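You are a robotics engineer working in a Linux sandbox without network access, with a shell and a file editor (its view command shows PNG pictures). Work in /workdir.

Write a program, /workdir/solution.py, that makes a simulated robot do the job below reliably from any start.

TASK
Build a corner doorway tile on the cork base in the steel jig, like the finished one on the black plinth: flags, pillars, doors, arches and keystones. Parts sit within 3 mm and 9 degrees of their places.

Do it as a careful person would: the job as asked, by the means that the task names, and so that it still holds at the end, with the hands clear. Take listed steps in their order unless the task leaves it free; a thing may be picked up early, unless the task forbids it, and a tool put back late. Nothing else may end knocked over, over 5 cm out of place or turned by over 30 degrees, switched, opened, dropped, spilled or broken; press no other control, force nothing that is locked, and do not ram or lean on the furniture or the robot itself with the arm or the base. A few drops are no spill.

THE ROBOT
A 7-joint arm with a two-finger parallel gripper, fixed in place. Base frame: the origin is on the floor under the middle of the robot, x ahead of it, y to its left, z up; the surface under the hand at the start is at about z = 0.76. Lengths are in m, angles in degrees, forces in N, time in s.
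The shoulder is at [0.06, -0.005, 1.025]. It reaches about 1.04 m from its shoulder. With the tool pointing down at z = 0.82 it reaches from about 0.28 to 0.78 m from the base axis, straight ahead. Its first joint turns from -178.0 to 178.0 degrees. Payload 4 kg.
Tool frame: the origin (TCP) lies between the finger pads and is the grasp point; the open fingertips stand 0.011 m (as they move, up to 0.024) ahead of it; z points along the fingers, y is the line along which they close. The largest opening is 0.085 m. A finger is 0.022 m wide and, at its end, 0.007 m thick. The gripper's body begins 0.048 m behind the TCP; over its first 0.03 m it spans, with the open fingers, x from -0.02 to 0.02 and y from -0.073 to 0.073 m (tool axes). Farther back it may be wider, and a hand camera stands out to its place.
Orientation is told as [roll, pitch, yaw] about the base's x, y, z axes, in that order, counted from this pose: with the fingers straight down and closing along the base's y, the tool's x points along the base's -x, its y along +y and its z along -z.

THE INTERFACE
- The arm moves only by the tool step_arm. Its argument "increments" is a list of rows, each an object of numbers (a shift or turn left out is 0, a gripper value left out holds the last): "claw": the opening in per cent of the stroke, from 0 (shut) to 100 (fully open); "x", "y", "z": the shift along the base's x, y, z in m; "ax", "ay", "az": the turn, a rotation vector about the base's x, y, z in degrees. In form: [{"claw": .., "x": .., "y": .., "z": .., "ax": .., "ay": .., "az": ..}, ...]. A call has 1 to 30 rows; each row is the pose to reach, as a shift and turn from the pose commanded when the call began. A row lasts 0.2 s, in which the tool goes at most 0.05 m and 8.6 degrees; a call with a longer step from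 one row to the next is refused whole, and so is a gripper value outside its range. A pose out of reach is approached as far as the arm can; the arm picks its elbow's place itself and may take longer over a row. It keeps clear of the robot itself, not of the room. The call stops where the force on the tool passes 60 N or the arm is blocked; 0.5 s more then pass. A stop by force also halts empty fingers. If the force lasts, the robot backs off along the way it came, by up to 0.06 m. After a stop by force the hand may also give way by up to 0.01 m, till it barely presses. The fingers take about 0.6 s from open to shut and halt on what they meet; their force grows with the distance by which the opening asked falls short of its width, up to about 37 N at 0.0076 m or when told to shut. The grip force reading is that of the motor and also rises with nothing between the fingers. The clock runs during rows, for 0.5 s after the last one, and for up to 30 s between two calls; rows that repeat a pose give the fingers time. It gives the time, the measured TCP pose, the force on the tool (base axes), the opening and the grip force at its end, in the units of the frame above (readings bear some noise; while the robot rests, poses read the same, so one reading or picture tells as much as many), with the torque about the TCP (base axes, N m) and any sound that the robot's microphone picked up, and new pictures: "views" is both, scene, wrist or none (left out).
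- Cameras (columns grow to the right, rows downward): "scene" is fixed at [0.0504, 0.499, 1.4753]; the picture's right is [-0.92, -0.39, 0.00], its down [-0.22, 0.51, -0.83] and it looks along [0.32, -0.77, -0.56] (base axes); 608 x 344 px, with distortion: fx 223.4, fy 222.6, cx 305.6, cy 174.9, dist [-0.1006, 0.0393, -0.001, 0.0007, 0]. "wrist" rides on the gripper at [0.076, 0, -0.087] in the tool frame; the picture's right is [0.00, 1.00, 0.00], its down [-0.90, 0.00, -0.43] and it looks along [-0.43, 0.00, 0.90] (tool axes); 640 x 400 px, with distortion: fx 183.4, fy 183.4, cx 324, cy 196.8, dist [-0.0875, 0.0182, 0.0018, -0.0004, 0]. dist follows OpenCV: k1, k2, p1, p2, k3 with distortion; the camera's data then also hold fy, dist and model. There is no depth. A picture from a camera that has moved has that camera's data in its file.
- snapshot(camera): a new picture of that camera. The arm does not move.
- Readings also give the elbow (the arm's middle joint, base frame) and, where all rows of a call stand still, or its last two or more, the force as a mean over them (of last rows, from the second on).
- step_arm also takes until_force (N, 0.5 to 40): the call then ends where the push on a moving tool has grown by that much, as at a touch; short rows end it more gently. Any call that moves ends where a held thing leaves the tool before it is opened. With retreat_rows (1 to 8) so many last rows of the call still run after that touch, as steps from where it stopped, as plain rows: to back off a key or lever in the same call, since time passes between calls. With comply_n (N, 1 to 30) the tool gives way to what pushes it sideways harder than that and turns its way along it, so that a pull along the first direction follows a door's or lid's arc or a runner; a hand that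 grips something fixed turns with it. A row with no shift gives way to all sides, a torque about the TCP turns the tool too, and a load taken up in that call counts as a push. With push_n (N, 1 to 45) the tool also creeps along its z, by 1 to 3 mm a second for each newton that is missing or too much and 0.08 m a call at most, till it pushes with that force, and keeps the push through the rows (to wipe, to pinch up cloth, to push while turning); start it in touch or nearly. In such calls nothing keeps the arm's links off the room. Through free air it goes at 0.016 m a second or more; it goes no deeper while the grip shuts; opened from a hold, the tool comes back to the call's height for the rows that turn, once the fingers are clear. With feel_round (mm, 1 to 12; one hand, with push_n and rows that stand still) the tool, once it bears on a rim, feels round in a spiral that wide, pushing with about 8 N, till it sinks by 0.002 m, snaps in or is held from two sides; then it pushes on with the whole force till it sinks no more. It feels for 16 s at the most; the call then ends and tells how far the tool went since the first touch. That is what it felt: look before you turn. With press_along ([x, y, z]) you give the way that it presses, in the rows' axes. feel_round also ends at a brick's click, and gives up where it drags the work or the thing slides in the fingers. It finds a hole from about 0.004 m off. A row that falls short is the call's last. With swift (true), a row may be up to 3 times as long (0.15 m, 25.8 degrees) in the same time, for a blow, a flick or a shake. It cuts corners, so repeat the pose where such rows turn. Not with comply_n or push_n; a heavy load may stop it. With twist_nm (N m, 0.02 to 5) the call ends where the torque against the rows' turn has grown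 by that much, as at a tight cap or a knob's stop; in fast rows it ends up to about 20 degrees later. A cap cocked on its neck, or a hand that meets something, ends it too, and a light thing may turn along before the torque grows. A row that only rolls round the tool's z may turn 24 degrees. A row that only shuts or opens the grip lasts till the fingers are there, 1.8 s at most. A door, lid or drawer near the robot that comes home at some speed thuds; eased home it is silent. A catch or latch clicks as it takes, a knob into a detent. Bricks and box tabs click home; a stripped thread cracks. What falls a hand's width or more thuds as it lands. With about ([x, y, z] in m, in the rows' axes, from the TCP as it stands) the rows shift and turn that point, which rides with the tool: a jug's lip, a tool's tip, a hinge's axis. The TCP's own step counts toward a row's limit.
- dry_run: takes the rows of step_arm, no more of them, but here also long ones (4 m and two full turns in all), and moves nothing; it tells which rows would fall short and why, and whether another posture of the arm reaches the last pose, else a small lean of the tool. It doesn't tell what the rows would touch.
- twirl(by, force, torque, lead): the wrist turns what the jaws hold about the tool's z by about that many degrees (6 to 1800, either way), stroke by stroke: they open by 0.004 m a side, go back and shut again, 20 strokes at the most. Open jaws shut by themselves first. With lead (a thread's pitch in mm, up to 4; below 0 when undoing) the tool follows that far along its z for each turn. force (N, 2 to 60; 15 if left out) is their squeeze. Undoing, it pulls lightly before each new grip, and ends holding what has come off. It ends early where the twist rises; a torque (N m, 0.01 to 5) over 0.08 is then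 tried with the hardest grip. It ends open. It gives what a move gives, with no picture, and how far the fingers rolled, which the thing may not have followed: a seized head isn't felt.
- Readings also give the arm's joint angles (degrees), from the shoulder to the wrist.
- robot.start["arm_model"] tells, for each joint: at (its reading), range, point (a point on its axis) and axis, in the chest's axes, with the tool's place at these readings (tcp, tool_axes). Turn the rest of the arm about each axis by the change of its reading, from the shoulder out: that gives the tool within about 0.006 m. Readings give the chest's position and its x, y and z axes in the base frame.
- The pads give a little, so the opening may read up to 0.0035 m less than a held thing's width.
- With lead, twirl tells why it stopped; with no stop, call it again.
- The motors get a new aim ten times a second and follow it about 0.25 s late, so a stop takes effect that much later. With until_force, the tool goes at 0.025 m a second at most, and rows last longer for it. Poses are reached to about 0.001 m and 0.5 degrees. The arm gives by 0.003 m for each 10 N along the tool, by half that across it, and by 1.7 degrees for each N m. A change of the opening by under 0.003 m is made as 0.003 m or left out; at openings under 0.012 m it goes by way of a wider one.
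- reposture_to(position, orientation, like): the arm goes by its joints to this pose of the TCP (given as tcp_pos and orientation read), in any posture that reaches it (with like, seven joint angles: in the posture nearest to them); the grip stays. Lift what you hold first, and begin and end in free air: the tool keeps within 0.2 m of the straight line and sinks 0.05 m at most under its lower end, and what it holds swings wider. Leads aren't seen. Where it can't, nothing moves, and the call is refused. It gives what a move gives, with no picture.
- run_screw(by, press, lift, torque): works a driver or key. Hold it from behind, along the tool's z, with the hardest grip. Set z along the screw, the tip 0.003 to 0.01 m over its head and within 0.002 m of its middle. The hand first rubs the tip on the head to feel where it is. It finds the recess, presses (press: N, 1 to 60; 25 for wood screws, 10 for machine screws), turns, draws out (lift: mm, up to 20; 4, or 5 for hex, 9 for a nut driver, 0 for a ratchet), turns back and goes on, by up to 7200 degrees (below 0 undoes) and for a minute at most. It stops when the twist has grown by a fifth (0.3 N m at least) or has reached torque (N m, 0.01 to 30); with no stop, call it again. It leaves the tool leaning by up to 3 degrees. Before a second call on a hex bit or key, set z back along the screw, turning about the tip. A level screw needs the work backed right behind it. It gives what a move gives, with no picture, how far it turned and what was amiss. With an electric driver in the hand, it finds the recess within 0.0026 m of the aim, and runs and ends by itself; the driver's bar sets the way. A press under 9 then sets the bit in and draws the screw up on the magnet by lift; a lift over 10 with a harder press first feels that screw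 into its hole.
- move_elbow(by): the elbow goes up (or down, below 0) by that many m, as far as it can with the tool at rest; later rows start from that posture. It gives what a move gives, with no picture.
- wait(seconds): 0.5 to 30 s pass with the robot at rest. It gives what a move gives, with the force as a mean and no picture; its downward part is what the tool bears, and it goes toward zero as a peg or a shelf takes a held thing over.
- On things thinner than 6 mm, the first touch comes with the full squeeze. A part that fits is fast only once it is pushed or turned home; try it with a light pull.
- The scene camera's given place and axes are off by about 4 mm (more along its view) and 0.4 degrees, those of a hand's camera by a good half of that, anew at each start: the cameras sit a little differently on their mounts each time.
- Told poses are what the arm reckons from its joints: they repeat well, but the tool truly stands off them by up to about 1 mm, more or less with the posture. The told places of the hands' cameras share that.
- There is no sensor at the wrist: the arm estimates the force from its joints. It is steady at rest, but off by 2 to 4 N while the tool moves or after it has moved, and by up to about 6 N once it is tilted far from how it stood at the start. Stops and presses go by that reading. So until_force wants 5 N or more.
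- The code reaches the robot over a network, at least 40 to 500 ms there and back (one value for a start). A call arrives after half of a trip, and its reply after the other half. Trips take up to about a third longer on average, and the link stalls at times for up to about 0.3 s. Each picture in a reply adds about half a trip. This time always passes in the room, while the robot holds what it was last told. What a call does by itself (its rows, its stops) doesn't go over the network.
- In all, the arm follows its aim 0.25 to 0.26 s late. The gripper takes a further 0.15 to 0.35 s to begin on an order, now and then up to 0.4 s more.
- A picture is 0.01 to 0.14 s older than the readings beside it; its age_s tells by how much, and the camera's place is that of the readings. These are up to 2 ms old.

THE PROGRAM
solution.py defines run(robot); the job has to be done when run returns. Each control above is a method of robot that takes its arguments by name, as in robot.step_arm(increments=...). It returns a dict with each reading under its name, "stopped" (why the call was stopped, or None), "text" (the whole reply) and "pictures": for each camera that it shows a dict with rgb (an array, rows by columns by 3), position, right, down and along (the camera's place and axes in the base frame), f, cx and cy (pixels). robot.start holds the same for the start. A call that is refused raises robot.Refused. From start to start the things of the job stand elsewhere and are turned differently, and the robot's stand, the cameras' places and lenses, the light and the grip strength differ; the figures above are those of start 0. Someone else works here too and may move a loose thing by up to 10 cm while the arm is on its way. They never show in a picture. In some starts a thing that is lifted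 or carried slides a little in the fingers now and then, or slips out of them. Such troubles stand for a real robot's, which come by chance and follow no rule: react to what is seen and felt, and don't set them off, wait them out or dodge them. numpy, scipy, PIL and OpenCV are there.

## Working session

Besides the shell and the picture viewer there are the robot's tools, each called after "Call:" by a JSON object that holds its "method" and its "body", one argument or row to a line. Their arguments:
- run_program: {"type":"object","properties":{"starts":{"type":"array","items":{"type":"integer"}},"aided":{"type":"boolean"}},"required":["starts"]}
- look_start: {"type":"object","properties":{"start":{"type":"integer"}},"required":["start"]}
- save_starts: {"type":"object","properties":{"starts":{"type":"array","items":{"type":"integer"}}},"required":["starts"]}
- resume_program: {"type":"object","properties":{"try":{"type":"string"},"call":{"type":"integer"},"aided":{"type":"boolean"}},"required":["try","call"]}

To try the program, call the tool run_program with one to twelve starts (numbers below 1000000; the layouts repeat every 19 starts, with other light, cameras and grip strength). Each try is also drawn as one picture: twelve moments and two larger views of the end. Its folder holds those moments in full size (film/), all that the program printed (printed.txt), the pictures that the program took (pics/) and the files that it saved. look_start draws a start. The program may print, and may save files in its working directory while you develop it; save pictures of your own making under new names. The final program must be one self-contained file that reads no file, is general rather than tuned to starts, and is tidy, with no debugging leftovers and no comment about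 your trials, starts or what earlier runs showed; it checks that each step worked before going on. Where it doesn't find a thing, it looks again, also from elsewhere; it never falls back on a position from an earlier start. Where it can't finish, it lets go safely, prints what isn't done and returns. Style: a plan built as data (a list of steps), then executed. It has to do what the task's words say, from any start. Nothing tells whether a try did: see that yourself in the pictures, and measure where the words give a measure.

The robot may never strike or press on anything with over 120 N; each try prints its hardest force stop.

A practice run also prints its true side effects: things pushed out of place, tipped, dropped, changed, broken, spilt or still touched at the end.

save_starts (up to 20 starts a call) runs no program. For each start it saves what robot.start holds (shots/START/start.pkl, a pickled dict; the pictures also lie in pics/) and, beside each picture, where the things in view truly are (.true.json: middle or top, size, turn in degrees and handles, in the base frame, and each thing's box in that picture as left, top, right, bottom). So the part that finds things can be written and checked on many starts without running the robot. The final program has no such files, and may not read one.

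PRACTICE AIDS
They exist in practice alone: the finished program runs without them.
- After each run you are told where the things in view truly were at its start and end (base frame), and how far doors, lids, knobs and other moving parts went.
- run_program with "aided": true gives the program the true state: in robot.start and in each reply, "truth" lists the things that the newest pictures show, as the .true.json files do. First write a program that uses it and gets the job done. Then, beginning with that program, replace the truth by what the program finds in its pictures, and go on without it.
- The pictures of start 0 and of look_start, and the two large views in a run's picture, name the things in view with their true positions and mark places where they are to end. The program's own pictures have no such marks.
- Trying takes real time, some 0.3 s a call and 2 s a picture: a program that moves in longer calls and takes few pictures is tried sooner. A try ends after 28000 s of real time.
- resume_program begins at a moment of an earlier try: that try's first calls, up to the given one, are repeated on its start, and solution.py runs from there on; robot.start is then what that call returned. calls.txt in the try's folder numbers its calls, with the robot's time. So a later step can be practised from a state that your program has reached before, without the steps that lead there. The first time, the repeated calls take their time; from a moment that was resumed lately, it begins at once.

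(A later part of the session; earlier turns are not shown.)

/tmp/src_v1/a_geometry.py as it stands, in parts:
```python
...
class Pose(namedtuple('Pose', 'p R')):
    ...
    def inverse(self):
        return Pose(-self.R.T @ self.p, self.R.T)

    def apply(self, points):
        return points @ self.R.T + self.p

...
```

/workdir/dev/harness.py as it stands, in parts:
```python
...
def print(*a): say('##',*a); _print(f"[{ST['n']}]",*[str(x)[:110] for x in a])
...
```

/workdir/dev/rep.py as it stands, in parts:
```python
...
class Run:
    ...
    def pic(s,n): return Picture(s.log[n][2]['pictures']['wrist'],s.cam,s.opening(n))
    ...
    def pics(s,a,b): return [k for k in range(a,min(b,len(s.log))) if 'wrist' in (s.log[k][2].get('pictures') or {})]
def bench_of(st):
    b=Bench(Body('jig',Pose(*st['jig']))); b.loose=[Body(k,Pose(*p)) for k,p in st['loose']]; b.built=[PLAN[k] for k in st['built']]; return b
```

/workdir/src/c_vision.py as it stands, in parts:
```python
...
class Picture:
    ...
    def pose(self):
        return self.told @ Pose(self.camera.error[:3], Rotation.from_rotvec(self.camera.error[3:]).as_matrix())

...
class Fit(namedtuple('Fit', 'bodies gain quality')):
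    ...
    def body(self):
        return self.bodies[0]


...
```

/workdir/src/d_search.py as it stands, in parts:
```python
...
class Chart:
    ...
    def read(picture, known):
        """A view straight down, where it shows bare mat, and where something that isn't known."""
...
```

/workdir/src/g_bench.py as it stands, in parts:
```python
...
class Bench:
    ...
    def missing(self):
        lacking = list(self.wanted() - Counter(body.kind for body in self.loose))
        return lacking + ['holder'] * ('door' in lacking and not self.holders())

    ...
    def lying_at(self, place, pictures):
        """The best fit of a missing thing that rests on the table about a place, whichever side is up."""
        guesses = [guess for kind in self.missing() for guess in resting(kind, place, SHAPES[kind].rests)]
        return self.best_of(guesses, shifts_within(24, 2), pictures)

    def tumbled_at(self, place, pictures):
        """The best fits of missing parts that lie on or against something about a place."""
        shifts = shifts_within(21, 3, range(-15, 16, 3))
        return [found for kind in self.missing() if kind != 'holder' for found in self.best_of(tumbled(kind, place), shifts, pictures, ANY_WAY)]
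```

```bash
cd /workdir && cat dev/harness.py dev/rep.py dev/pack.py dev/drops2.py; head -c 600 src/y_patterns.py; echo; tail -n 22 src/y_patterns.py | cut -c1-200
```

```text
# ======== dev harness
import pickle, time, traceback, os
cv2.setNumThreads(1)
np.set_printoptions(precision=1, suppress=True, linewidth=200)
KIND={'holed floor flag':'holed flag','plain floor flag':'plain flag','corner pillar':'pillar','door jamb':'jamb','plank door':'door','stone arch':'arch','ochre keystone':'keystone','steel tile jig':'jig','slotted parts holder':'holder'}
LOG=[]; EV=[]; ST={'t':0,'n':0,'truth':None}; DIAG=[]
def say(*a): DIAG.append(f"[{ST['n']} {ST['t']:.0f}s] "+' '.join(map(str,a)))
_print=print
def print(*a): say('##',*a); _print(f"[{ST['n']}]",*[str(x)[:110] for x in a])
class Spy:
    def __init__(s,r): s.r=r; s.start=r.start; s.Refused=r.Refused; LOG.append(('start',{},r.start))
    def __getattr__(s,name):
        def call(**kw):
            r=getattr(s.r,name)(**kw); ST['n']+=1; ST['t']=r.get('time_s',ST['t']); LOG.append((name,kw,r))
            if r.get('truth'): ST['truth']=r['truth']
            if r.get('sound'): say('sound',r['sound'])
            return r
        return call
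def state(job):
    b=job.bench
    return dict(jig=tuple(b.jig.pose),loose=[(x.kind,tuple(x.pose)) for x in b.loose],built=[PLAN.index(s) for s in b.built],
                held=job.held and (job.held.kind,tuple(job.held.pose)),cam=(job.arm.camera.error,job.arm.camera.blur),n=ST['n']) if b else None
def vs_truth(body):
    c=[t for t in ST['truth'] or [] if KIND.get(t['name'])==body.kind]
    if not c: return ''
    t=min(c,key=lambda t:length(np.array(t['centre'])*1000-body.centre))
    return f"truth d {np.array(t['centre'])*1000-body.centre} yaw {wrap(t['yaw']-heading(body.pose.R[:,0])):.1f} tilt {t['tilt']}"
def wrapm(cls,name,after):
    f=getattr(cls,name)
    def g(self,*a,**k):
        t0=time.process_time(); r=f(self,*a,**k); after(self,r,time.process_time()-t0,*a,**k); return r
    setattr(cls,name,g)
LAST={}
_fit=fit
def fit(*a):
    LAST['fit']=r=_fit(*a); return r
def jf(job,body): return job.bench.jig.pose.inverse().apply(body.centre).round()
JOB=[]
def a_survey(job,r,dt):
    say('survey',f'{dt:.0f}s cpu','missing',job.bench.missing(),'built',len(job.bench.built),'cam',job.arm.camera.error*[1,1,1,57,57,57],f'{job.arm.camera.blur:.2f}',[(b.kind[:3],*map(int,jf(job,b)),round(b.tilt)) for b in job.bench.loose if b.tilt>.1]); EV.append(('survey',state(job)))
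wrapm(Job,'survey',a_survey)
wrapm(Job,'choose',lambda job,r,dt,parts,seating: r and say('==',job.left_to_do()[0].name,f'{dt:.1f}s','at',jf(job,r[1]),f'r {length((r[1].centre-SHOULDER)[:2]):.0f}','up',r[1].pose.R[2],'slack',r[2].slack,f'direct lean {angle_between(r[2].tool.R[:,2],-UP):.0f}' if r[3] is None else f"turn: close {r[2].tool.R[:,1]} slants {angle_between((r[1].pose@r[2].tool).R[:,2],-UP):.0f} {angle_between((r[3].pose@r[2].tool).R[:,2],-UP):.0f} -> up {r[3].pose.R[2]} at {jf(job,r[3])}"))
wrapm(Bench,'reconsider',lambda b,r,dt,body,views: ST.get('taking') and (say('  examine',f'q {r.quality:.2f} moved',r.body.centre-body.centre,f'{length(turn_between(body.pose.R,r.body.pose.R)):.1f}',vs_truth(r.body)),EV.append(('examine',state(JOB[0]),(r.body.kind,tuple(r.body.pose))))))
wrapm(Job,'take',lambda job,r,dt,part,grasp: r and say('  took',f'w {job.arm.opening:.1f}','hold-nominal',job.held.centre-grasp.tool.inverse().apply(part.shape.centre)))
_take=Job.take
def take(job,*a):
    ST['taking']=1
    try:
        r=_take(job,*a)
        if r: EV.append(('took',state(job)))
        return r
    finally: ST['taking']=0
Job.take=take
wrapm(Chart,'suspects',lambda c,r,dt,*a: say('  suspects',*[JOB[0].bench.jig.pose.inverse().apply(p).round() for p in r]))
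wrapm(Job,'drag_clear',lambda job,r,dt,part: say('  DRAG from',jf(job,part),'tool z',job.bench.jig.pose.R.T@job.arm.pose.R[:,2],'forces',[l[2].get('ft_force') for l in LOG[-3:]],[l[2].get('tcp_pos') for l in LOG[-3:]],[l[2].get('stopped') for l in LOG[-3:]]))
wrapm(Job,'press',lambda job,r,dt,step: say('  PRESS'))
wrapm(Job,'insert',lambda job,r,dt,step: r or print('regrasp',step.name))
LIMIT={'real':3600,'surveys':8}
_sv=Job.survey
def survey(job):
    ST['surveys']=ST.get('surveys',0)+1
    if ST['surveys']>LIMIT['surveys'] or time.time()-ST['t0']>LIMIT['real']: raise Stuck('DEV LIMIT')
    _sv(job)
Job.survey=survey
_rj=Bench.refit_jig
def refit_jig(b,*a,**k):
    j=b.jig
    try: _rj(b,*a,**k)
    finally: say('  jig',f"q {LAST['fit'].quality:.2f}",b.jig.pose.p-j.pose.p,f'{turn_between(j.pose.R,b.jig.pose.R)[2]:.1f} z {b.jig.pose.p[2]-TABLE:.1f}')
Bench.refit_jig=refit_jig
_mh=Job.measure_hold
def measure_hold(job,p):
    h=job.held; st=state(job); LAST['like']=[]
    try: _mh(job,p)
    finally:
        step=job.left_to_do()[0]
        say('  hold','same' if length(job.held.pose.p-h.pose.p)<.01 else 'CHANGED',(job.held.pose.p-h.pose.p)[[0,2]],f'{turn_between(h.pose.R,job.held.pose.R)[1]:.1f}','to seat',job.in_hand().centre-job.bench.seat(step).centre,vs_truth(job.in_hand())); EV.append(('hold',st,state(job)))
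Job.measure_hold=measure_hold
_fi=Arm.feel_in
def feel_in(arm,w):
    p,t=arm.pose.p,ST['t']; job=JOB[0]; d=job.in_hand().centre-job.bench.seat(job.left_to_do()[0]).centre; _fi(arm,w); say('  FEEL',w,'from',d,'went',arm.pose.R.T@(arm.pose.p-p),f"{ST['t']-t:.0f}s")
Arm.feel_in=feel_in
wrapm(Bench,'misplacement',lambda b,r,dt,step,views: (say('  sits',step.name,f'q {r[0].quality:.2f}',b.jig.pose.R.T@(r[0].body.centre-b.seat(step).centre),f'{r[2]:.1f}',vs_truth(b.seat(step)) if len(views)==2 else ''),EV.append(('sits',state(JOB[0]),PLAN.index(step),len(views)))))
_id=identify
def identify(guesses,*a,**k):
    r=_id(guesses,*a,**k)
    if len(guesses)>16 and r.quality>.25 and ST['surveys']>1: say('    id',r.body.kind,f'q {r.quality:.2f} g {r.gain:.0f}',jf(JOB[0],r.body),r.body.pose.R[2])
    return r
_build=Job.build
def build(job):
    try: _build(job)
    except Stuck: raise
    except Exception: _print(traceback.format_exc()[-1200:]); say(traceback.format_exc()); raise
Job.build=build
_init=Job.__init__
def init(job,robot): JOB[:]=[job]; _init(job,robot)
Job.__init__=init
_run=run
def run(robot):
    ST['t0']=t0=time.time(); say(os.getcwd(),list(robot.start))
    try: _run(Spy(robot))
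    except Exception: _print(traceback.format_exc()[-1500:]); say(traceback.format_exc())
    finally:
        _print(f"calls {ST['n']} sim {ST['t']:.0f}s real {time.time()-t0:.0f}s cpu {time.process_time():.0f}s feels {sum('FEEL' in d for d in DIAG)}")
        if not os.environ.get('REPLAY'):
            pickle.dump((LOG,EV),open('log.pkl','wb')); open('diag.txt','w').write('\n'.join(DIAG)+'\n')
def verdict():
    T=[t for l in LOG[-14:] for t in l[2].get('truth') or []]; J=[t for t in T if t['name']=='steel tile jig']
    if not J: return 'no truth'
    jig=level_pose(J[-1]['centre'][0]*1000,J[-1]['centre'][1]*1000,TABLE,J[-1]['yaw']); out=[]
    for step in PLAN:
        seat=Body(step.kind,jig@level_pose(*step.place,step.yaw)); c=[t for t in T if KIND.get(t['name'])==step.kind]
        if not c: out.append(step.name+' unseen'); continue
        t=min(c,key=lambda t:length(np.array(t['centre'])*1000-seat.centre)); d=length(np.array(t['centre'])*1000-seat.centre)
        a=abs(wrap(t['yaw']-heading(seat.pose.R[:,0]),{'door':180,'keystone':180,'plain flag':90}.get(step.kind,360)))
        if d>2.5 or a>5 or t['tilt']>5: out.append(f"{step.name} {d:.1f}mm {a:.0f} tilt {t['tilt']}")
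    return 'TRUTH '+('; '.join(out)[:300] or 'all seated')+f" | peak force {max(length(l[2].get('ft_force',[0])) for l in LOG):.0f}"
_run2=run
def run(robot):
    _run2(robot); _print(verdict())
"""Load a harness log."""
import sys,os,glob,pickle,time
for f in sorted(glob.glob('/workdir/src/*.py')): exec(compile(open(f).read(),f,'exec'))
_l=open('/workdir/dev/lib.py').read(); exec(_l[_l.index('cv2.setNumThreads'):])
class Run:
    def __init__(s,name):
        s.log,s.ev=pickle.load(open(glob.glob(f'/workdir/runs/{name}/log.pkl')[0],'rb'))
        r=s.log[0][2]; s.cam=Camera()
        st=[e[1] for e in s.ev if e[1]]
        if st: s.cam.error,s.cam.blur=st[0]['cam']
    def opening(s,n): return next(s.log[k][2]['grip_width'] for k in range(n,-1,-1) if 'grip_width' in s.log[k][2])*1000
    def pic(s,n): return Picture(s.log[n][2]['pictures']['wrist'],s.cam,s.opening(n))
    def truth(s,n): return s.log[n][2].get('truth',[])
    def pics(s,a,b): return [k for k in range(a,min(b,len(s.log))) if 'wrist' in (s.log[k][2].get('pictures') or {})]
def bench_of(st):
    b=Bench(Body('jig',Pose(*st['jig']))); b.loose=[Body(k,Pose(*p)) for k,p in st['loose']]; b.built=[PLAN[k] for k in st['built']]; return b
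"""Quantise the learned patterns and write src/b2_patterns.py."""
import glob,pickle,textwrap
for f in ['/workdir/src/a_geometry.py','/workdir/src/b_shapes.py']: exec(open(f).read())
from scipy.cluster.vq import kmeans2
K=('plain flag','holed flag','pillar','jamb','door','arch'); C=[]
for k in K:
    skin,col,w=pickle.load(open(f'/workdir/data/tex_{k}.pkl','rb')); C.append(col[cKDTree(skin).query(SHAPES[k].skin)[1]])
A=np.vstack(C); F=np.c_[np.log(A[:,0]+.25)/.09,(lambda w:w/(1+2.5*w)/.025)(A[:,1]/(A[:,0]+.25))]
cen,lab=kmeans2(F.astype(float),24,iter=40,minit='++',seed=1)
pal=np.array([A[lab==k].mean(0) for k in range(len(cen))]); order=np.lexsort((pal[:,0],pal[:,1]/pal[:,0]>.35)); pal=pal[order]; lab=np.argsort(order)[lab]
print('rms',np.sqrt(((F-cen[order][lab])**2).mean(0)))
blob=base64.b85encode(bz2.compress(lab.astype(np.uint8).tobytes(),9)).decode(); print(len(blob))
P=textwrap.fill(', '.join(f'({a:.2f},_{b:.2f})' for a,b in pal),120,initial_indent='    ',subsequent_indent='    ').replace('_',' ')
open('/workdir/src/y_patterns.py','w').write(f'''

# ---------------------------------------------------------------- the look of the parts
# The stones, joints and planks of each part: one palette index for each point of its skin, packed.

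PATTERNED = {K}
PALETTE = np.float32([
{P}])
PATTERNS = """
'''+'\n'.join(blob[i:i+120] for i in range(0,len(blob),120))+'''
"""


def paint_parts():
    colours = PALETTE[np.frombuffer(bz2.decompress(base64.b85decode(''.join(PATTERNS.split()))), np.uint8)]
    ends = np.cumsum([len(SHAPES[kind].skin) for kind in PATTERNED])
    for kind, own in zip(PATTERNED, np.split(colours, ends)):
        SHAPES[kind].paint(own)


paint_parts()
''')

# ======== dev: let parts fall on purpose
LIMIT.update(surveys=14,real=5000)
_carry=Job.carry
def carry(job,goal,margin=12):
    if 'rng' not in ST:
        ST['rng']=np.random.default_rng(int(abs(LOG[0][2]['tcp_pos'][0]*1e4)+abs(LOG[0][2]['pictures']['wrist']['f']*100)))
        g=ST['rng']; ST['drops']={int(g.choice(c)) for c in g.permutation(np.array(([0,1,2,3],[4,5,6],[7,8],[9,10],[11,12]),object))[:4]}; say('drops',ST['drops'])
    k=PLAN.index(job.left_to_do()[0])
    if k not in ST['drops'] or length((goal.p-job.arm.pose.p)[:2])<40 or length((goal.p-job.bench.jig.centre)[:2])>60: return _carry(job,goal,margin)
    ST['drops'].remove(k); robot=job.arm.robot; real=robot.step_arm
    def step_arm(increments):
        if length((job.arm.pose.p+1000*np.array([increments[-1][a] for a in 'xyz'])-goal.p)[:2])>3: return real(increments=increments)
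        del robot.step_arm
        i=max(1,len(increments)-1-int(ST['rng'].integers(0,5))); rows=[dict(r) for r in increments[:i+3]]; rows[min(i,len(rows)-1)]['claw']=(job.arm.opening+7)/.85
        r=real(increments=rows); say('DROP',job.held.kind,'row',i,'of',len(increments),'at',job.bench.jig.pose.inverse().apply(np.array(r['tcp_pos'])*1000).round())
        return dict(real(increments=[{'claw':0}]),stopped='DROP TEST')
    robot.step_arm=step_arm
    _carry(job,goal,margin)
Job.carry=carry


# ---------------------------------------------------------------- the look of the parts
# The stones, joints and planks of each part: one palette index for each point of its skin, packed.

PATTERNED = ('plain flag', 'holed flag', 'pillar', 'jamb', 'door', 'arch')
PALETTE = np.float32([
    (0.36, 0.05), (0.51, 0.06), (0.57, 0.14), (0.65, 0.17), (0.66, 0.09), (0.78, 0.10), (0.79, 0.18), (0.90, 0.12),
    (1.04, 0.13), (1.18, 0.15), (1.29, 0.44), (1.32, 0.17), (1.45, 0.19), (1.60, 0.21), (1.74, 0.23), (1.74, 0.42),
    (1.88, 0.25), (2.07, 0.27), (2.44, 0.39), (0.60, 0.37), (0.94, 0.53), (1.1
(Vnkt!xuB~@;*L0bBR86uJ)@D9#$c0Kxg;-%R^KjcXSWlPsIAx7DhL4wZG$kY;uvO%st$`OCbon-+)iwujj6J+~AR2Fa?iEzrVT4n*9^{A$Lr>>N}~V2tE2-
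j2&H$s*wDf+X9NLXw;MuU_sjzJbpryEpO`g>z;S7M19|%FgzjQj*`(#)I3ZOu6qM!H_o4uz=F39O)FT1oTgyvz8D5Ho=)}S{QfT+R6KzUci&IOEG85X;|hE6
AkX#wWDBITwr~WokVurJElvoMDW0UJR>Yf9FivJQ_-1OF$o!tQrA=>Pn1)dsE&>ZxS1QJqB}mC)LoBjpV1}~*wq0C9EE$-VVUZ}M8iAxP$xw_I4@Je-?AA)#
Q32E{Bzw__T~w+{hcrb{8u454?8^|x6e`&2Qq;Hw>&?RU_Voypfogq4kW?f|bk`GrK1b|c!foFk&!K{UzvMleC-y--=YLt=wXjvzg`#+obx_dPqgC#|?d@a?
T<QO!5#ng@ZYZS8I9T~O1W2b1ioqt#F^?11JKm=QAmCt8C_z~D30Q$4#nFZ!WH?7JPUf;rYf9qBBUNo7R%HoitzPU})ne#sF80FXutZ2w7AGnsW6UE*-+Vcm
dy=Us>S7G4mQ{K~8dR!_R-LSpCRBD*8B;9ECnFIQcT|*ALg<RX9zWc*T=RBY1J=zhYN*w8rlDn|O0=`M7mx}Rp^Yg4HQc2m{Ytv=msiW--fJdu@doXS(atmt
8iXDvBEm2y@>-K=gBt1@aQd7>Ym%i%Q4K0VRE6LAmuX+5*WP>l6z7{Q9l(TM9?<);HbCmgf``89IE1CDkZFjUed1?~$rK#HXIT_kRtU|;vt7!H#MCn)7L-*O
A`Kf&CfOYQ!snTdS0<>v%OF^-X{DC;Dkt#$BtKNAi(3n(kqk7Qa(}X3jD88En-wghw{QI1k@MZ1VaCN0$Sp4Lg2ah)Qush^zCMWIMViPH%HzD|vh$}de|x+a
u|g9a*)b$4B5khj($XOUGg79~Z~Hr-s^|nf(ZB2qK(9Oxo4CgqlA<fM6e{mhYDpM@1KvU|IMFg;M-YM-LlY8h=`o2f+To&x$C%|#GclM6N&+#%GMk{XiahrM
G$ktBAk=w>&pV@AZ&Rx<8rzi^nT$(JNc-#2>vqyC%u#cb(U&`H%A|M-Hygnmt1}nKUUB2Gan!pZi7{)Fww@vahFqvKd&mI{ePnv}U}6o!Ae0tpUL~FSO{SSv
ty+&z%UCi*$}LDNXI!NUM!)Dv<nVx4rO2owSZZ2`I#Xq)V5PCsH%_2fKf>-vrwS4oAT>V#
"""


def paint_parts():
    colours = PALETTE[np.frombuffer(bz2.decompress(base64.b85decode(''.join(PATTERNS.split()))), np.uint8)]
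    ends = np.cumsum([len(SHAPES[kind].skin) for kind in PATTERNED])
    for kind, own in zip(PATTERNED, np.split(colours, ends)):
        SHAPES[kind].paint(own)


paint_parts()
```

```bash
cd /workdir && export OMP_NUM_THREADS=1 OPENBLAS_NUM_THREADS=1 && cp -r src src_bak4 && python3 dev/pack.py && cat dev/resurvey.py dev/peek.py dev/ontile.py dev/lib.py; ls /tmp/arch351.pkl
```

```text
rms [0.41687901 0.38187122]
9748
"""resurvey.py RUN [k...]: replay the first survey and later ones from a harness log."""
exec(open('/workdir/dev/rep.py').read())
def sweep_of(R,first,end):
    c=[n for n in R.pics(0,end+1)]; P=lambda n:told_pose(R.log[n][2]['pictures']['wrist']).p
    for i in range(len(c)-15,-1,-1):
        if all(length(P(a)-P(b))<6 for a,b in zip(c[i:i+15],first)): return c[i:i+15],c[i+15:]
def true_parts(R,ns):
    return {(KIND[t['name']],tuple(t['centre']),t['tilt']) for n in ns for t in R.truth(n) if t['name'] in KIND}
def report(f,T,b):
    t=min([t for t in T if t[0]==f.body.kind] or [('',(0,0,0),0)],key=lambda t:length(np.array(t[1])*1000-f.body.centre))
    return f"{f.body.kind} q {f.quality:.2f} at {b.jig.pose.inverse().apply(f.body.centre).round()} up {f.body.pose.R[2]} tilt {f.body.tilt:.0f}/{t[2]} err {length(np.array(t[1])*1000-f.body.centre):.1f}"
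def start(R):
    S=[e[1] for e in R.ev if e[0]=='survey']; allp=R.pics(1,S[0]['n']+1)
    k=next(i for i in range(len(allp)) if i>=7 and abs(R.pic(allp[i]).tool.p[2]-925)<4); first=allp[k:k+15]
    pics=[R.pic(n) for n in allp[k-8:k+15]]; b=Bench(Body('jig',Pose(*S[0]['jig']))); b.chart=Chart(b.jig.pose.p,pics)
    return S,first,pics,b
if not globals().get('LIB'):
    R=Run(sys.argv[1]); S,first,pics,b=start(R); ks=[int(k) for k in sys.argv[2:]]
    if 0 in ks:
        T=true_parts(R,first); adm=b.admit
        def admit(fs):
            for f in sorted(fs,key=lambda f:-f.quality):
                if f.quality>.3 and b.is_free(f.body.centre): print('  ',report(f,T,b))
            adm(fs)
        b.admit=admit; t=time.time(); b.take_stock(pics); print('missing',b.missing(),time.time()-t)
    chart=b.chart; b0=bench_of(S[0]); chart.first_views=[R.pic(n) for n in first]; chart.first_known=b0.bodies(); chart.carve(pics,b0.bodies())
    for k in ks:
        if k==0: continue
        ns,close=sweep_of(R,first,S[k]['n']); pics=[R.pic(n) for n in ns]; T=true_parts(R,ns)
        b=bench_of(S[k]); b.chart=chart; prev=bench_of(S[k-1])
        b.loose=[x for x in b.loose if any(o.kind==x.kind and length(o.centre-x.centre)<4 for o in prev.loose) and any(length(np.array(t[1])*1000-x.centre)<6 for t in T)]
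        print('survey',k,'missing',b.missing(),[(t[0],b.jig.pose.inverse().apply(np.array(t[1])*1000).round(),t[2]) for t in T if t[0]!='jig' and all(length(np.array(t[1])*1000-x.centre)>4 for x in b.bodies())])
        t=time.time()
        for place in chart.suspects(pics,b.bodies()):
            print(' suspect',b.jig.pose.inverse().apply(place).round(),f'{time.time()-t:.0f}s')
            cl=[R.pic(n) for n in close]
            for f in b.lying_at(place,pics+cl)+(b.tumbled_at(place,pics+cl) if os.environ.get('TUMBLE') else []): print('    ',report(f,T,b))
"""peek.py out (RUN n0 n1 x y z)...: crops of the pictures n0..n1 about a place in the jig's frame"""
exec(open('/workdir/dev/rep.py').read())
rows=[]; a=sys.argv[2:]
for name,n0,n1,x,y,z in zip(*[iter(a)]*6):
    R=Run(name); st=[e[1] for e in R.ev if e[1] and e[1]['n']<=int(n1)][-1]; J=Pose(*st['jig']); P=J.apply(np.array([x,y,z],float)); row=[]
    for n in R.pics(int(n0),int(n1)+1)[:4]:
        p=R.pic(n); c=Crop(p,P,45,.3); px=p.project(c.frame.apply(c.rays*length(P-p.pose.p))); row.append(cv2.resize(cv2.remap(p.data['rgb'],px,None,cv2.INTER_CUBIC),(280,280)))
        T=[t for t in R.truth(n) if length(np.array(t['centre'])*1000-P)<25 and t['name'] in KIND]
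    print(name,[(t['name'],J.inverse().apply(np.array(t['centre'])*1000).round(),t['yaw'],t['tilt']) for t in T])
    rows.append(np.hstack(row+[row[0]*0]*(4-len(row))))
cv2.imwrite(sys.argv[1],np.vstack(rows)[...,::-1])
"""ontile.py RUN step n: parts lying on the tile's floor or the jig's plate: can the planner take them?"""
LIB=1; exec(open('/workdir/dev/resurvey.py').read())
R=Run(sys.argv[1]); S,first,pics,b=start(R); b0=bench_of(S[0]); b0.chart=b.chart; b0.chart.carve(pics,b0.bodies())
job=Job.__new__(Job); job.bench=b0; job.frame=b0.jig.pose; rng=np.random.default_rng(1); stock=list(b0.loose)
for k in map(int,sys.argv[2].split(',')):
    step=PLAN[k]; b0.built=PLAN[:k]; res=Counter(); bad=[]
    keep=[x for x in stock if x.kind=='holder' or PLAN.index(next(s for s in PLAN if s.kind==x.kind))>k and x.kind!=step.kind]
    n=0
    while n<int(sys.argv[3]):
        up=SHAPES[step.kind].rests[rng.integers(len(SHAPES[step.kind].rests))]; xy=rng.uniform(-80,80,2)
        body=lying(step.kind,rz(rng.uniform(0,360))@aligning(up,UP),b0.jig.pose.apply(np.r_[xy,0])); c=np.abs(xy).max()
        z=19.6 if c<36 else 6.4 if c<58 else 0; body=body.at(body.pose.shifted(z*UP))
        pts=body.pose.apply(body.shape.skin[::7])
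        if any(x.shape.outside_by(x.pose.inverse().apply(pts)).min()<-.3 for x in b0.assembly()+keep): continue
        if z<19 and rng.random()<.7: continue
        n+=1; b0.loose=keep+[body]; job.failed=[]; t0=time.time()
        try:
            r=job.choose([body],seating_grasps(step,b0.seat(step),b0.jig.centre,Terrain(b0.chart,b0.bodies(),4,12))); res[z,'ok' if r else 'drag']+=1
            if not r: t0=time.time(); tool,pull=way_to_drag(body,Terrain(b0.chart,b0.bodies(but=body),0,24)); print(xy.round(),(b0.jig.pose.R.T@pull).round(),round(angle_between(tool.R[:,2],-UP)),round(abs(tool.R[2,1]),1),f'{time.time()-t0:.0f}s',end=' | ')
        except Stuck: res[z,'STUCK']+=1; bad.append((*map(int,xy),))
    print(step.name,sorted(res.items()),bad,flush=True)
import glob, pickle, time, os, sys
for f in sorted(glob.glob('/workdir/src/[a-d]_*.py')): exec(compile(open(f).read(), f, 'exec'))
cv2.setNumThreads(1)
np.set_printoptions(precision=2, suppress=True, linewidth=200)
KIND={'holed floor flag':'holed flag','plain floor flag':'plain flag','corner pillar':'pillar','door jamb':'jamb','plank door':'door','stone arch':'arch','ochre keystone':'keystone','steel tile jig':'jig','slotted parts holder':'holder'}
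DOWN = np.diag([-1.0, 1.0, -1.0])
def tool_of(r): return Pose(1000*np.array(r['tcp_pos']), Rotation.from_euler('xyz', r['orientation'], degrees=True).as_matrix() @ DOWN)
_a=np.radians(25.5)
MOUNT=Pose(np.array([76.,0,-87]),np.column_stack([[0,1,0],[-np.cos(_a),0,-np.sin(_a)],[-np.sin(_a),0,np.cos(_a)]]))
def body_of(t): return Body(KIND[t['name']], level_pose(t['centre'][0]*1000,t['centre'][1]*1000,t['foot_top_z'][0]*1000,t['yaw']))
def load(run):
    log=pickle.load(open(f'/workdir/runs/{run}/log.pkl','rb')); cam=Camera()
    for l in log: l['P']=Picture(l['pic'],cam,l['last']['grip_width']*1000)
    return log,cam
def show(crop,bodies,scale=3):
    layer=crop.draw(crop.behind,bodies); e=crop.expected(layer); r=crop.misfit(e); s=features(crop.seen)
    def col(f):
        y=np.exp(f[...,0]*.09)-.25; w=f[...,1]*.025; w=w/np.maximum(.1,1-2.5*np.abs(w))*(y+.25)-.14*y
        return np.clip(np.dstack([y-w*.6,y+w*.1,y+w*.5])*95,0,255).astype(np.uint8)
    rr=np.clip(128+np.dstack([r[...,0]-r[...,1],r[...,0],r[...,0]+r[...,1]])*22,0,255).astype(np.uint8)
    return cv2.resize(np.hstack([col(s)*crop.valid[...,None],col(e),rr]),None,fx=scale,fy=scale,interpolation=cv2.INTER_NEAREST)
def tile(ims,cols,out='/tmp/a.png'):
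    h=max(i.shape[0] for i in ims);w=max(i.shape[1] for i in ims)
    ims=[cv2.copyMakeBorder(i,0,h-i.shape[0],0,w-i.shape[1],0) for i in ims]
    while len(ims)%cols: ims.append(ims[0]*0)
    cv2.imwrite(out,np.vstack([np.hstack(ims[k:k+cols]) for k in range(0,len(ims),cols)]))
RUNS=['011_start100','011_start102','011_start105']+[f'012_start{k}' for k in (101,106,107,112,114,115)]

def load_tex():
    for k in ('plain flag','holed flag','pillar','jamb','arch','door'):
        skin,col,w=pickle.load(open(f'/workdir/data/tex_{k}.pkl','rb')); SHAPES[k].paint(col[cKDTree(skin).query(SHAPES[k].skin)[1]])
def truths(log): return [body_of(t) for t in {(t['name'],tuple(t['centre'])):t for l in log for t in l['truth'] if t['name'] in KIND}.values()]
/tmp/arch351.pkl
```

```bash
cd /workdir && tail -n 60 runs/022_start348/diag.txt | cut -c1-220
```

```text
[1139 2803s]   sits second arch q -1.61 [0. 0. 0.] 0.0 
[1139 2803s]   suspects [-80.  28.  14.] [198. 114.   5.] [185. 184.   6.] [-1. 37. 34.] [-49.  31.  12.] [-48. -25.  11.]
[1139 2803s]     id arch q 0.50 g 4872 [-80.  30.  13.] [ 0.  0. -1.]
[1147 2823s]     id arch q 0.47 g 5355 [-80.  30.  13.] [ 0.  0. -1.]
[1147 2823s]     id arch q 0.47 g 5349 [-80.  30.  14.] [ 0. -0. -1.]
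[1195 3055s]     id arch q 0.26 g 3221 [-292.  -49.   13.] [0. 0. 1.]
[1195 3055s]     id arch q 0.27 g 3066 [-295.   -3.   13.] [0. 0. 1.]
[1195 3055s]     id arch q 0.28 g 3618 [-296.  -49.   13.] [0. 0. 1.]
[1195 3055s]     id arch q 0.28 g 3609 [-296.  -49.   13.] [0. 0. 1.]
[1195 3055s]     id arch q 0.25 g 3252 [-307.  -49.   13.] [0. 0. 1.]
[1195 3055s]     id arch q 0.26 g 3361 [-309.  -49.   13.] [0. 0. 1.]
[1195 3055s] survey 238s cpu missing ['arch'] built 10 cam [-0.6  0.  -1.5 -0.  -0.3 -0. ] 0.80 []
[1195 3055s] ## second arch: no arch is in sight
[1228 3122s]   jig q 0.81 [0. 0. 0.] 0.1 z 0.0
[1236 3138s]   jig q 0.80 [-0.   0.  -0.1] -0.1 z -0.1
[1236 3138s]   sits inner flag q 0.81 [0. 0. 0.] 0.0 
[1236 3138s]   sits first jamb flag q 0.71 [0. 0. 0.] 0.0 
[1236 3138s]   sits second jamb flag q 0.70 [0. 0. 0.] 0.0 
[1236 3138s]   sits corner flag q 0.64 [0. 0. 0.] 0.0 
[1236 3138s]   sits corner pillar q 0.58 [0. 0. 0.] 0.0 
[1236 3138s]   sits first jamb q 0.51 [0. 0. 0.] 0.0 
[1236 3138s]   sits second jamb q 0.64 [0. 0. 0.] 0.0 
[1236 3138s]   sits first door q 0.45 [0. 0. 0.] 0.0 
[1236 3138s]   sits second door q 0.49 [0. 0. 0.] 0.0 
[1236 3138s]   sits first arch q 0.72 [0. 0. 0.] 0.0 
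[1236 3138s]   sits second arch q -1.64 [0. 0. 0.] 0.0 
[1236 3138s]   suspects [-80.  27.  14.] [185. 184.   6.] [198. 113.   6.] [-1. 37. 35.] [-49.  30.  12.] [-48. -24.  11.]
[1236 3138s]     id arch q 0.49 g 4772 [-80.  31.  13.] [ 0.  0. -1.]
[1244 3160s]     id arch q 0.47 g 5376 [-80.  30.  13.] [ 0.  0. -1.]
[1244 3160s]     id arch q 0.47 g 5329 [-80.  30.  14.] [ 0. -0. -1.]
[1292 3404s]     id arch q 0.27 g 3357 [-292.  -49.   13.] [0. 0. 1.]
[1292 3404s]     id arch q 0.27 g 3451 [-296.  -49.   13.] [0. 0. 1.]
[1292 3404s]     id arch q 0.27 g 3427 [-296.  -49.   13.] [0. 0. 1.]
[1292 3404s]     id arch q 0.25 g 3250 [-307.  -49.   13.] [0. 0. 1.]
[1292 3404s] survey 250s cpu missing ['arch'] built 10 cam [-0.6  0.  -1.5 -0.  -0.3 -0. ] 0.80 []
[1292 3404s] ## second arch: no arch is in sight
[1324 3467s]   jig q 0.81 [0.  0.1 0. ] 0.1 z 0.0
[1332 3483s]   jig q 0.80 [ 0.1 -0.   0.1] -0.1 z 0.1
[1332 3483s]   sits inner flag q 0.81 [0. 0. 0.] 0.0 
[1332 3483s]   sits first jamb flag q 0.72 [0. 0. 0.] 0.0 
[1332 3483s]   sits second jamb flag q 0.70 [0. 0. 0.] 0.0 
[1332 3483s]   sits corner flag q 0.65 [0. 0. 0.] 0.0 
[1332 3483s]   sits corner pillar q 0.60 [0. 0. 0.] 0.0 
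[1332 3483s]   sits first jamb q 0.54 [0. 0. 0.] 0.0 
[1332 3483s]   sits second jamb q 0.64 [0. 0. 0.] 0.0 
[1332 3483s]   sits first door q 0.48 [0. 0. 0.] 0.0 
[1332 3483s]   sits second door q 0.50 [0. 0. 0.] 0.0 
[1332 3483s]   sits first arch q 0.73 [0. 0. 0.] 0.0 
[1332 3483s]   sits second arch q -1.64 [0. 0. 0.] 0.0 
[1332 3483s]   suspects [-80.  28.  14.] [198. 113.   5.] [185. 182.   6.] [-0. 37. 35.] [-49.  30.  12.] [-48. -24.  11.]
[1332 3483s]     id arch q 0.50 g 4819 [-80.  31.  13.] [ 0.  0. -1.]
[1340 3506s]     id arch q 0.47 g 5359 [-80.  30.  13.] [ 0.  0. -1.]
[1340 3506s]     id arch q 0.47 g 5322 [-80.  30.  14.] [ 0. -0. -1.]
[1389 3754s]     id arch q 0.26 g 3273 [-292.  -49.   13.] [0. 0. 1.]
[1389 3754s]     id arch q 0.27 g 2951 [-294.   -3.   13.] [0. 0. 1.]
[1389 3754s]     id arch q 0.27 g 3553 [-296.  -49.   13.] [0. 0. 1.]
[1389 3754s]     id arch q 0.28 g 3607 [-295.  -49.   13.] [0. 0. 1.]
[1389 3754s] survey 253s cpu missing ['arch'] built 10 cam [-0.6  0.  -1.5 -0.  -0.3 -0. ] 0.80 []
[1389 3754s] ## Stopped: the second arch failed again and again.
[1390 3785s] ## Not done: second arch, first keystone, second keystone
```

```bash
cd /workdir && export OMP_NUM_THREADS=1 OPENBLAS_NUM_THREADS=1 && cat > /tmp/t1.py <<'E'
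exec(open('/workdir/dev/rep.py').read())
for name,a,b_,place in (('022_start348',654,661,(-80,28,14)),('022_start351',509,516,(22,-10,30))):
    R=Run(name); st=[e[1] for e in R.ev if e[1] and e[1]['n']<=b_][-1]; b=bench_of(st)
    views=[R.pic(n) for n in R.pics(a,b_+1)]; P=b.jig.pose.apply(np.array(place,float))
    print(name,len(views),b.missing(),len(b.built))
    if 'arch' not in b.missing(): 
        b.loose=[x for x in b.loose if x.kind!='arch']; b.built=[s for s in b.built if s.name!='second arch']
    t=time.time()
    for f in b.lying_at(P,views)+b.tumbled_at(P,views): print('  ',f.body.kind,f'q {f.quality:.2f} g {f.gain:.0f}',b.jig.pose.inverse().apply(f.body.centre),f.body.pose.R[2],time.time()-t)
    del R
E
python3 /tmp/t1.py; grep -n "suspects" runs/022_start351/diag.txt | cut -c1-200 | head
```

```text
022_start348 4 ['arch'] 10
   arch q 0.67 g 7694 [-79.88  30.53  13.35] [ 0.  0. -1.] 30.89686393737793
   arch q 0.68 g 7820 [-79.87  30.51  12.86] [ 0.01 -0.   -1.  ] 30.897287607192993
022_start351 4 ['arch'] 10
   arch q 0.00 g 0 [ 22.   -10.    13.52] [0. 0. 1.] 26.495918035507202
   arch q 0.54 g 3639 [21.28 -9.11 34.17] [-0.   -0.01 -1.  ] 26.496256113052368
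16:[124 220s]   suspects [ 17. -12.  20.] [  8. 141.  18.] [422. 179.  12.] [-199.  114.    7.] [ 56. 123.  17.] [-181.  106.   27.]
127:[508 896s]   suspects [15.  2. 27.] [-32.  -9.  64.] [-199.  115.    7.] [ 27. -32.  28.] [-1. 37. 33.] [-48.  28.  12.]
146:[605 1253s]   suspects [19. -7. 27.] [-31.  -8.  52.] [-199.  114.    7.] [-1. 37. 33.] [-48.  29.  12.] [ -5. -32.  24.]
165:[702 1613s]   suspects [19. -7. 27.] [-31.  -8.  57.] [-199.  115.    7.] [ 0. 38. 33.] [-48.  28.  12.] [ -5. -32.  25.]
184:[799 1982s]   suspects [14.  3. 26.] [-31.  -8.  57.] [-199.  115.    7.] [ 28. -31.  27.] [-0. 37. 33.] [ -2. -29.  24.]
203:[897 2353s]   suspects [14.  3. 26.] [-199.  114.    7.] [ 27. -31.  27.] [-1. 37. 33.] [-24.  -2.  71.] [ -3. -29.  24.]
221:[993 2718s]   suspects [15.  3. 26.] [-30.  -7.  59.] [-198.  115.    7.] [ 27. -31.  27.] [-0. 37. 31.] [-48.  28.  12.]
240:[1090 3072s]   suspects [14.  3. 26.] [-31.  -8.  61.] [-199.  114.    7.] [ 27. -31.  27.] [-1. 37. 33.] [-48.  28.  11.]
259:[1188 3438s]   suspects [18. -7. 27.] [-32.  -8.  57.] [-199.  114.    7.] [ 0. 37. 32.] [-48.  28.  12.] [ -5. -31.  25.]
```

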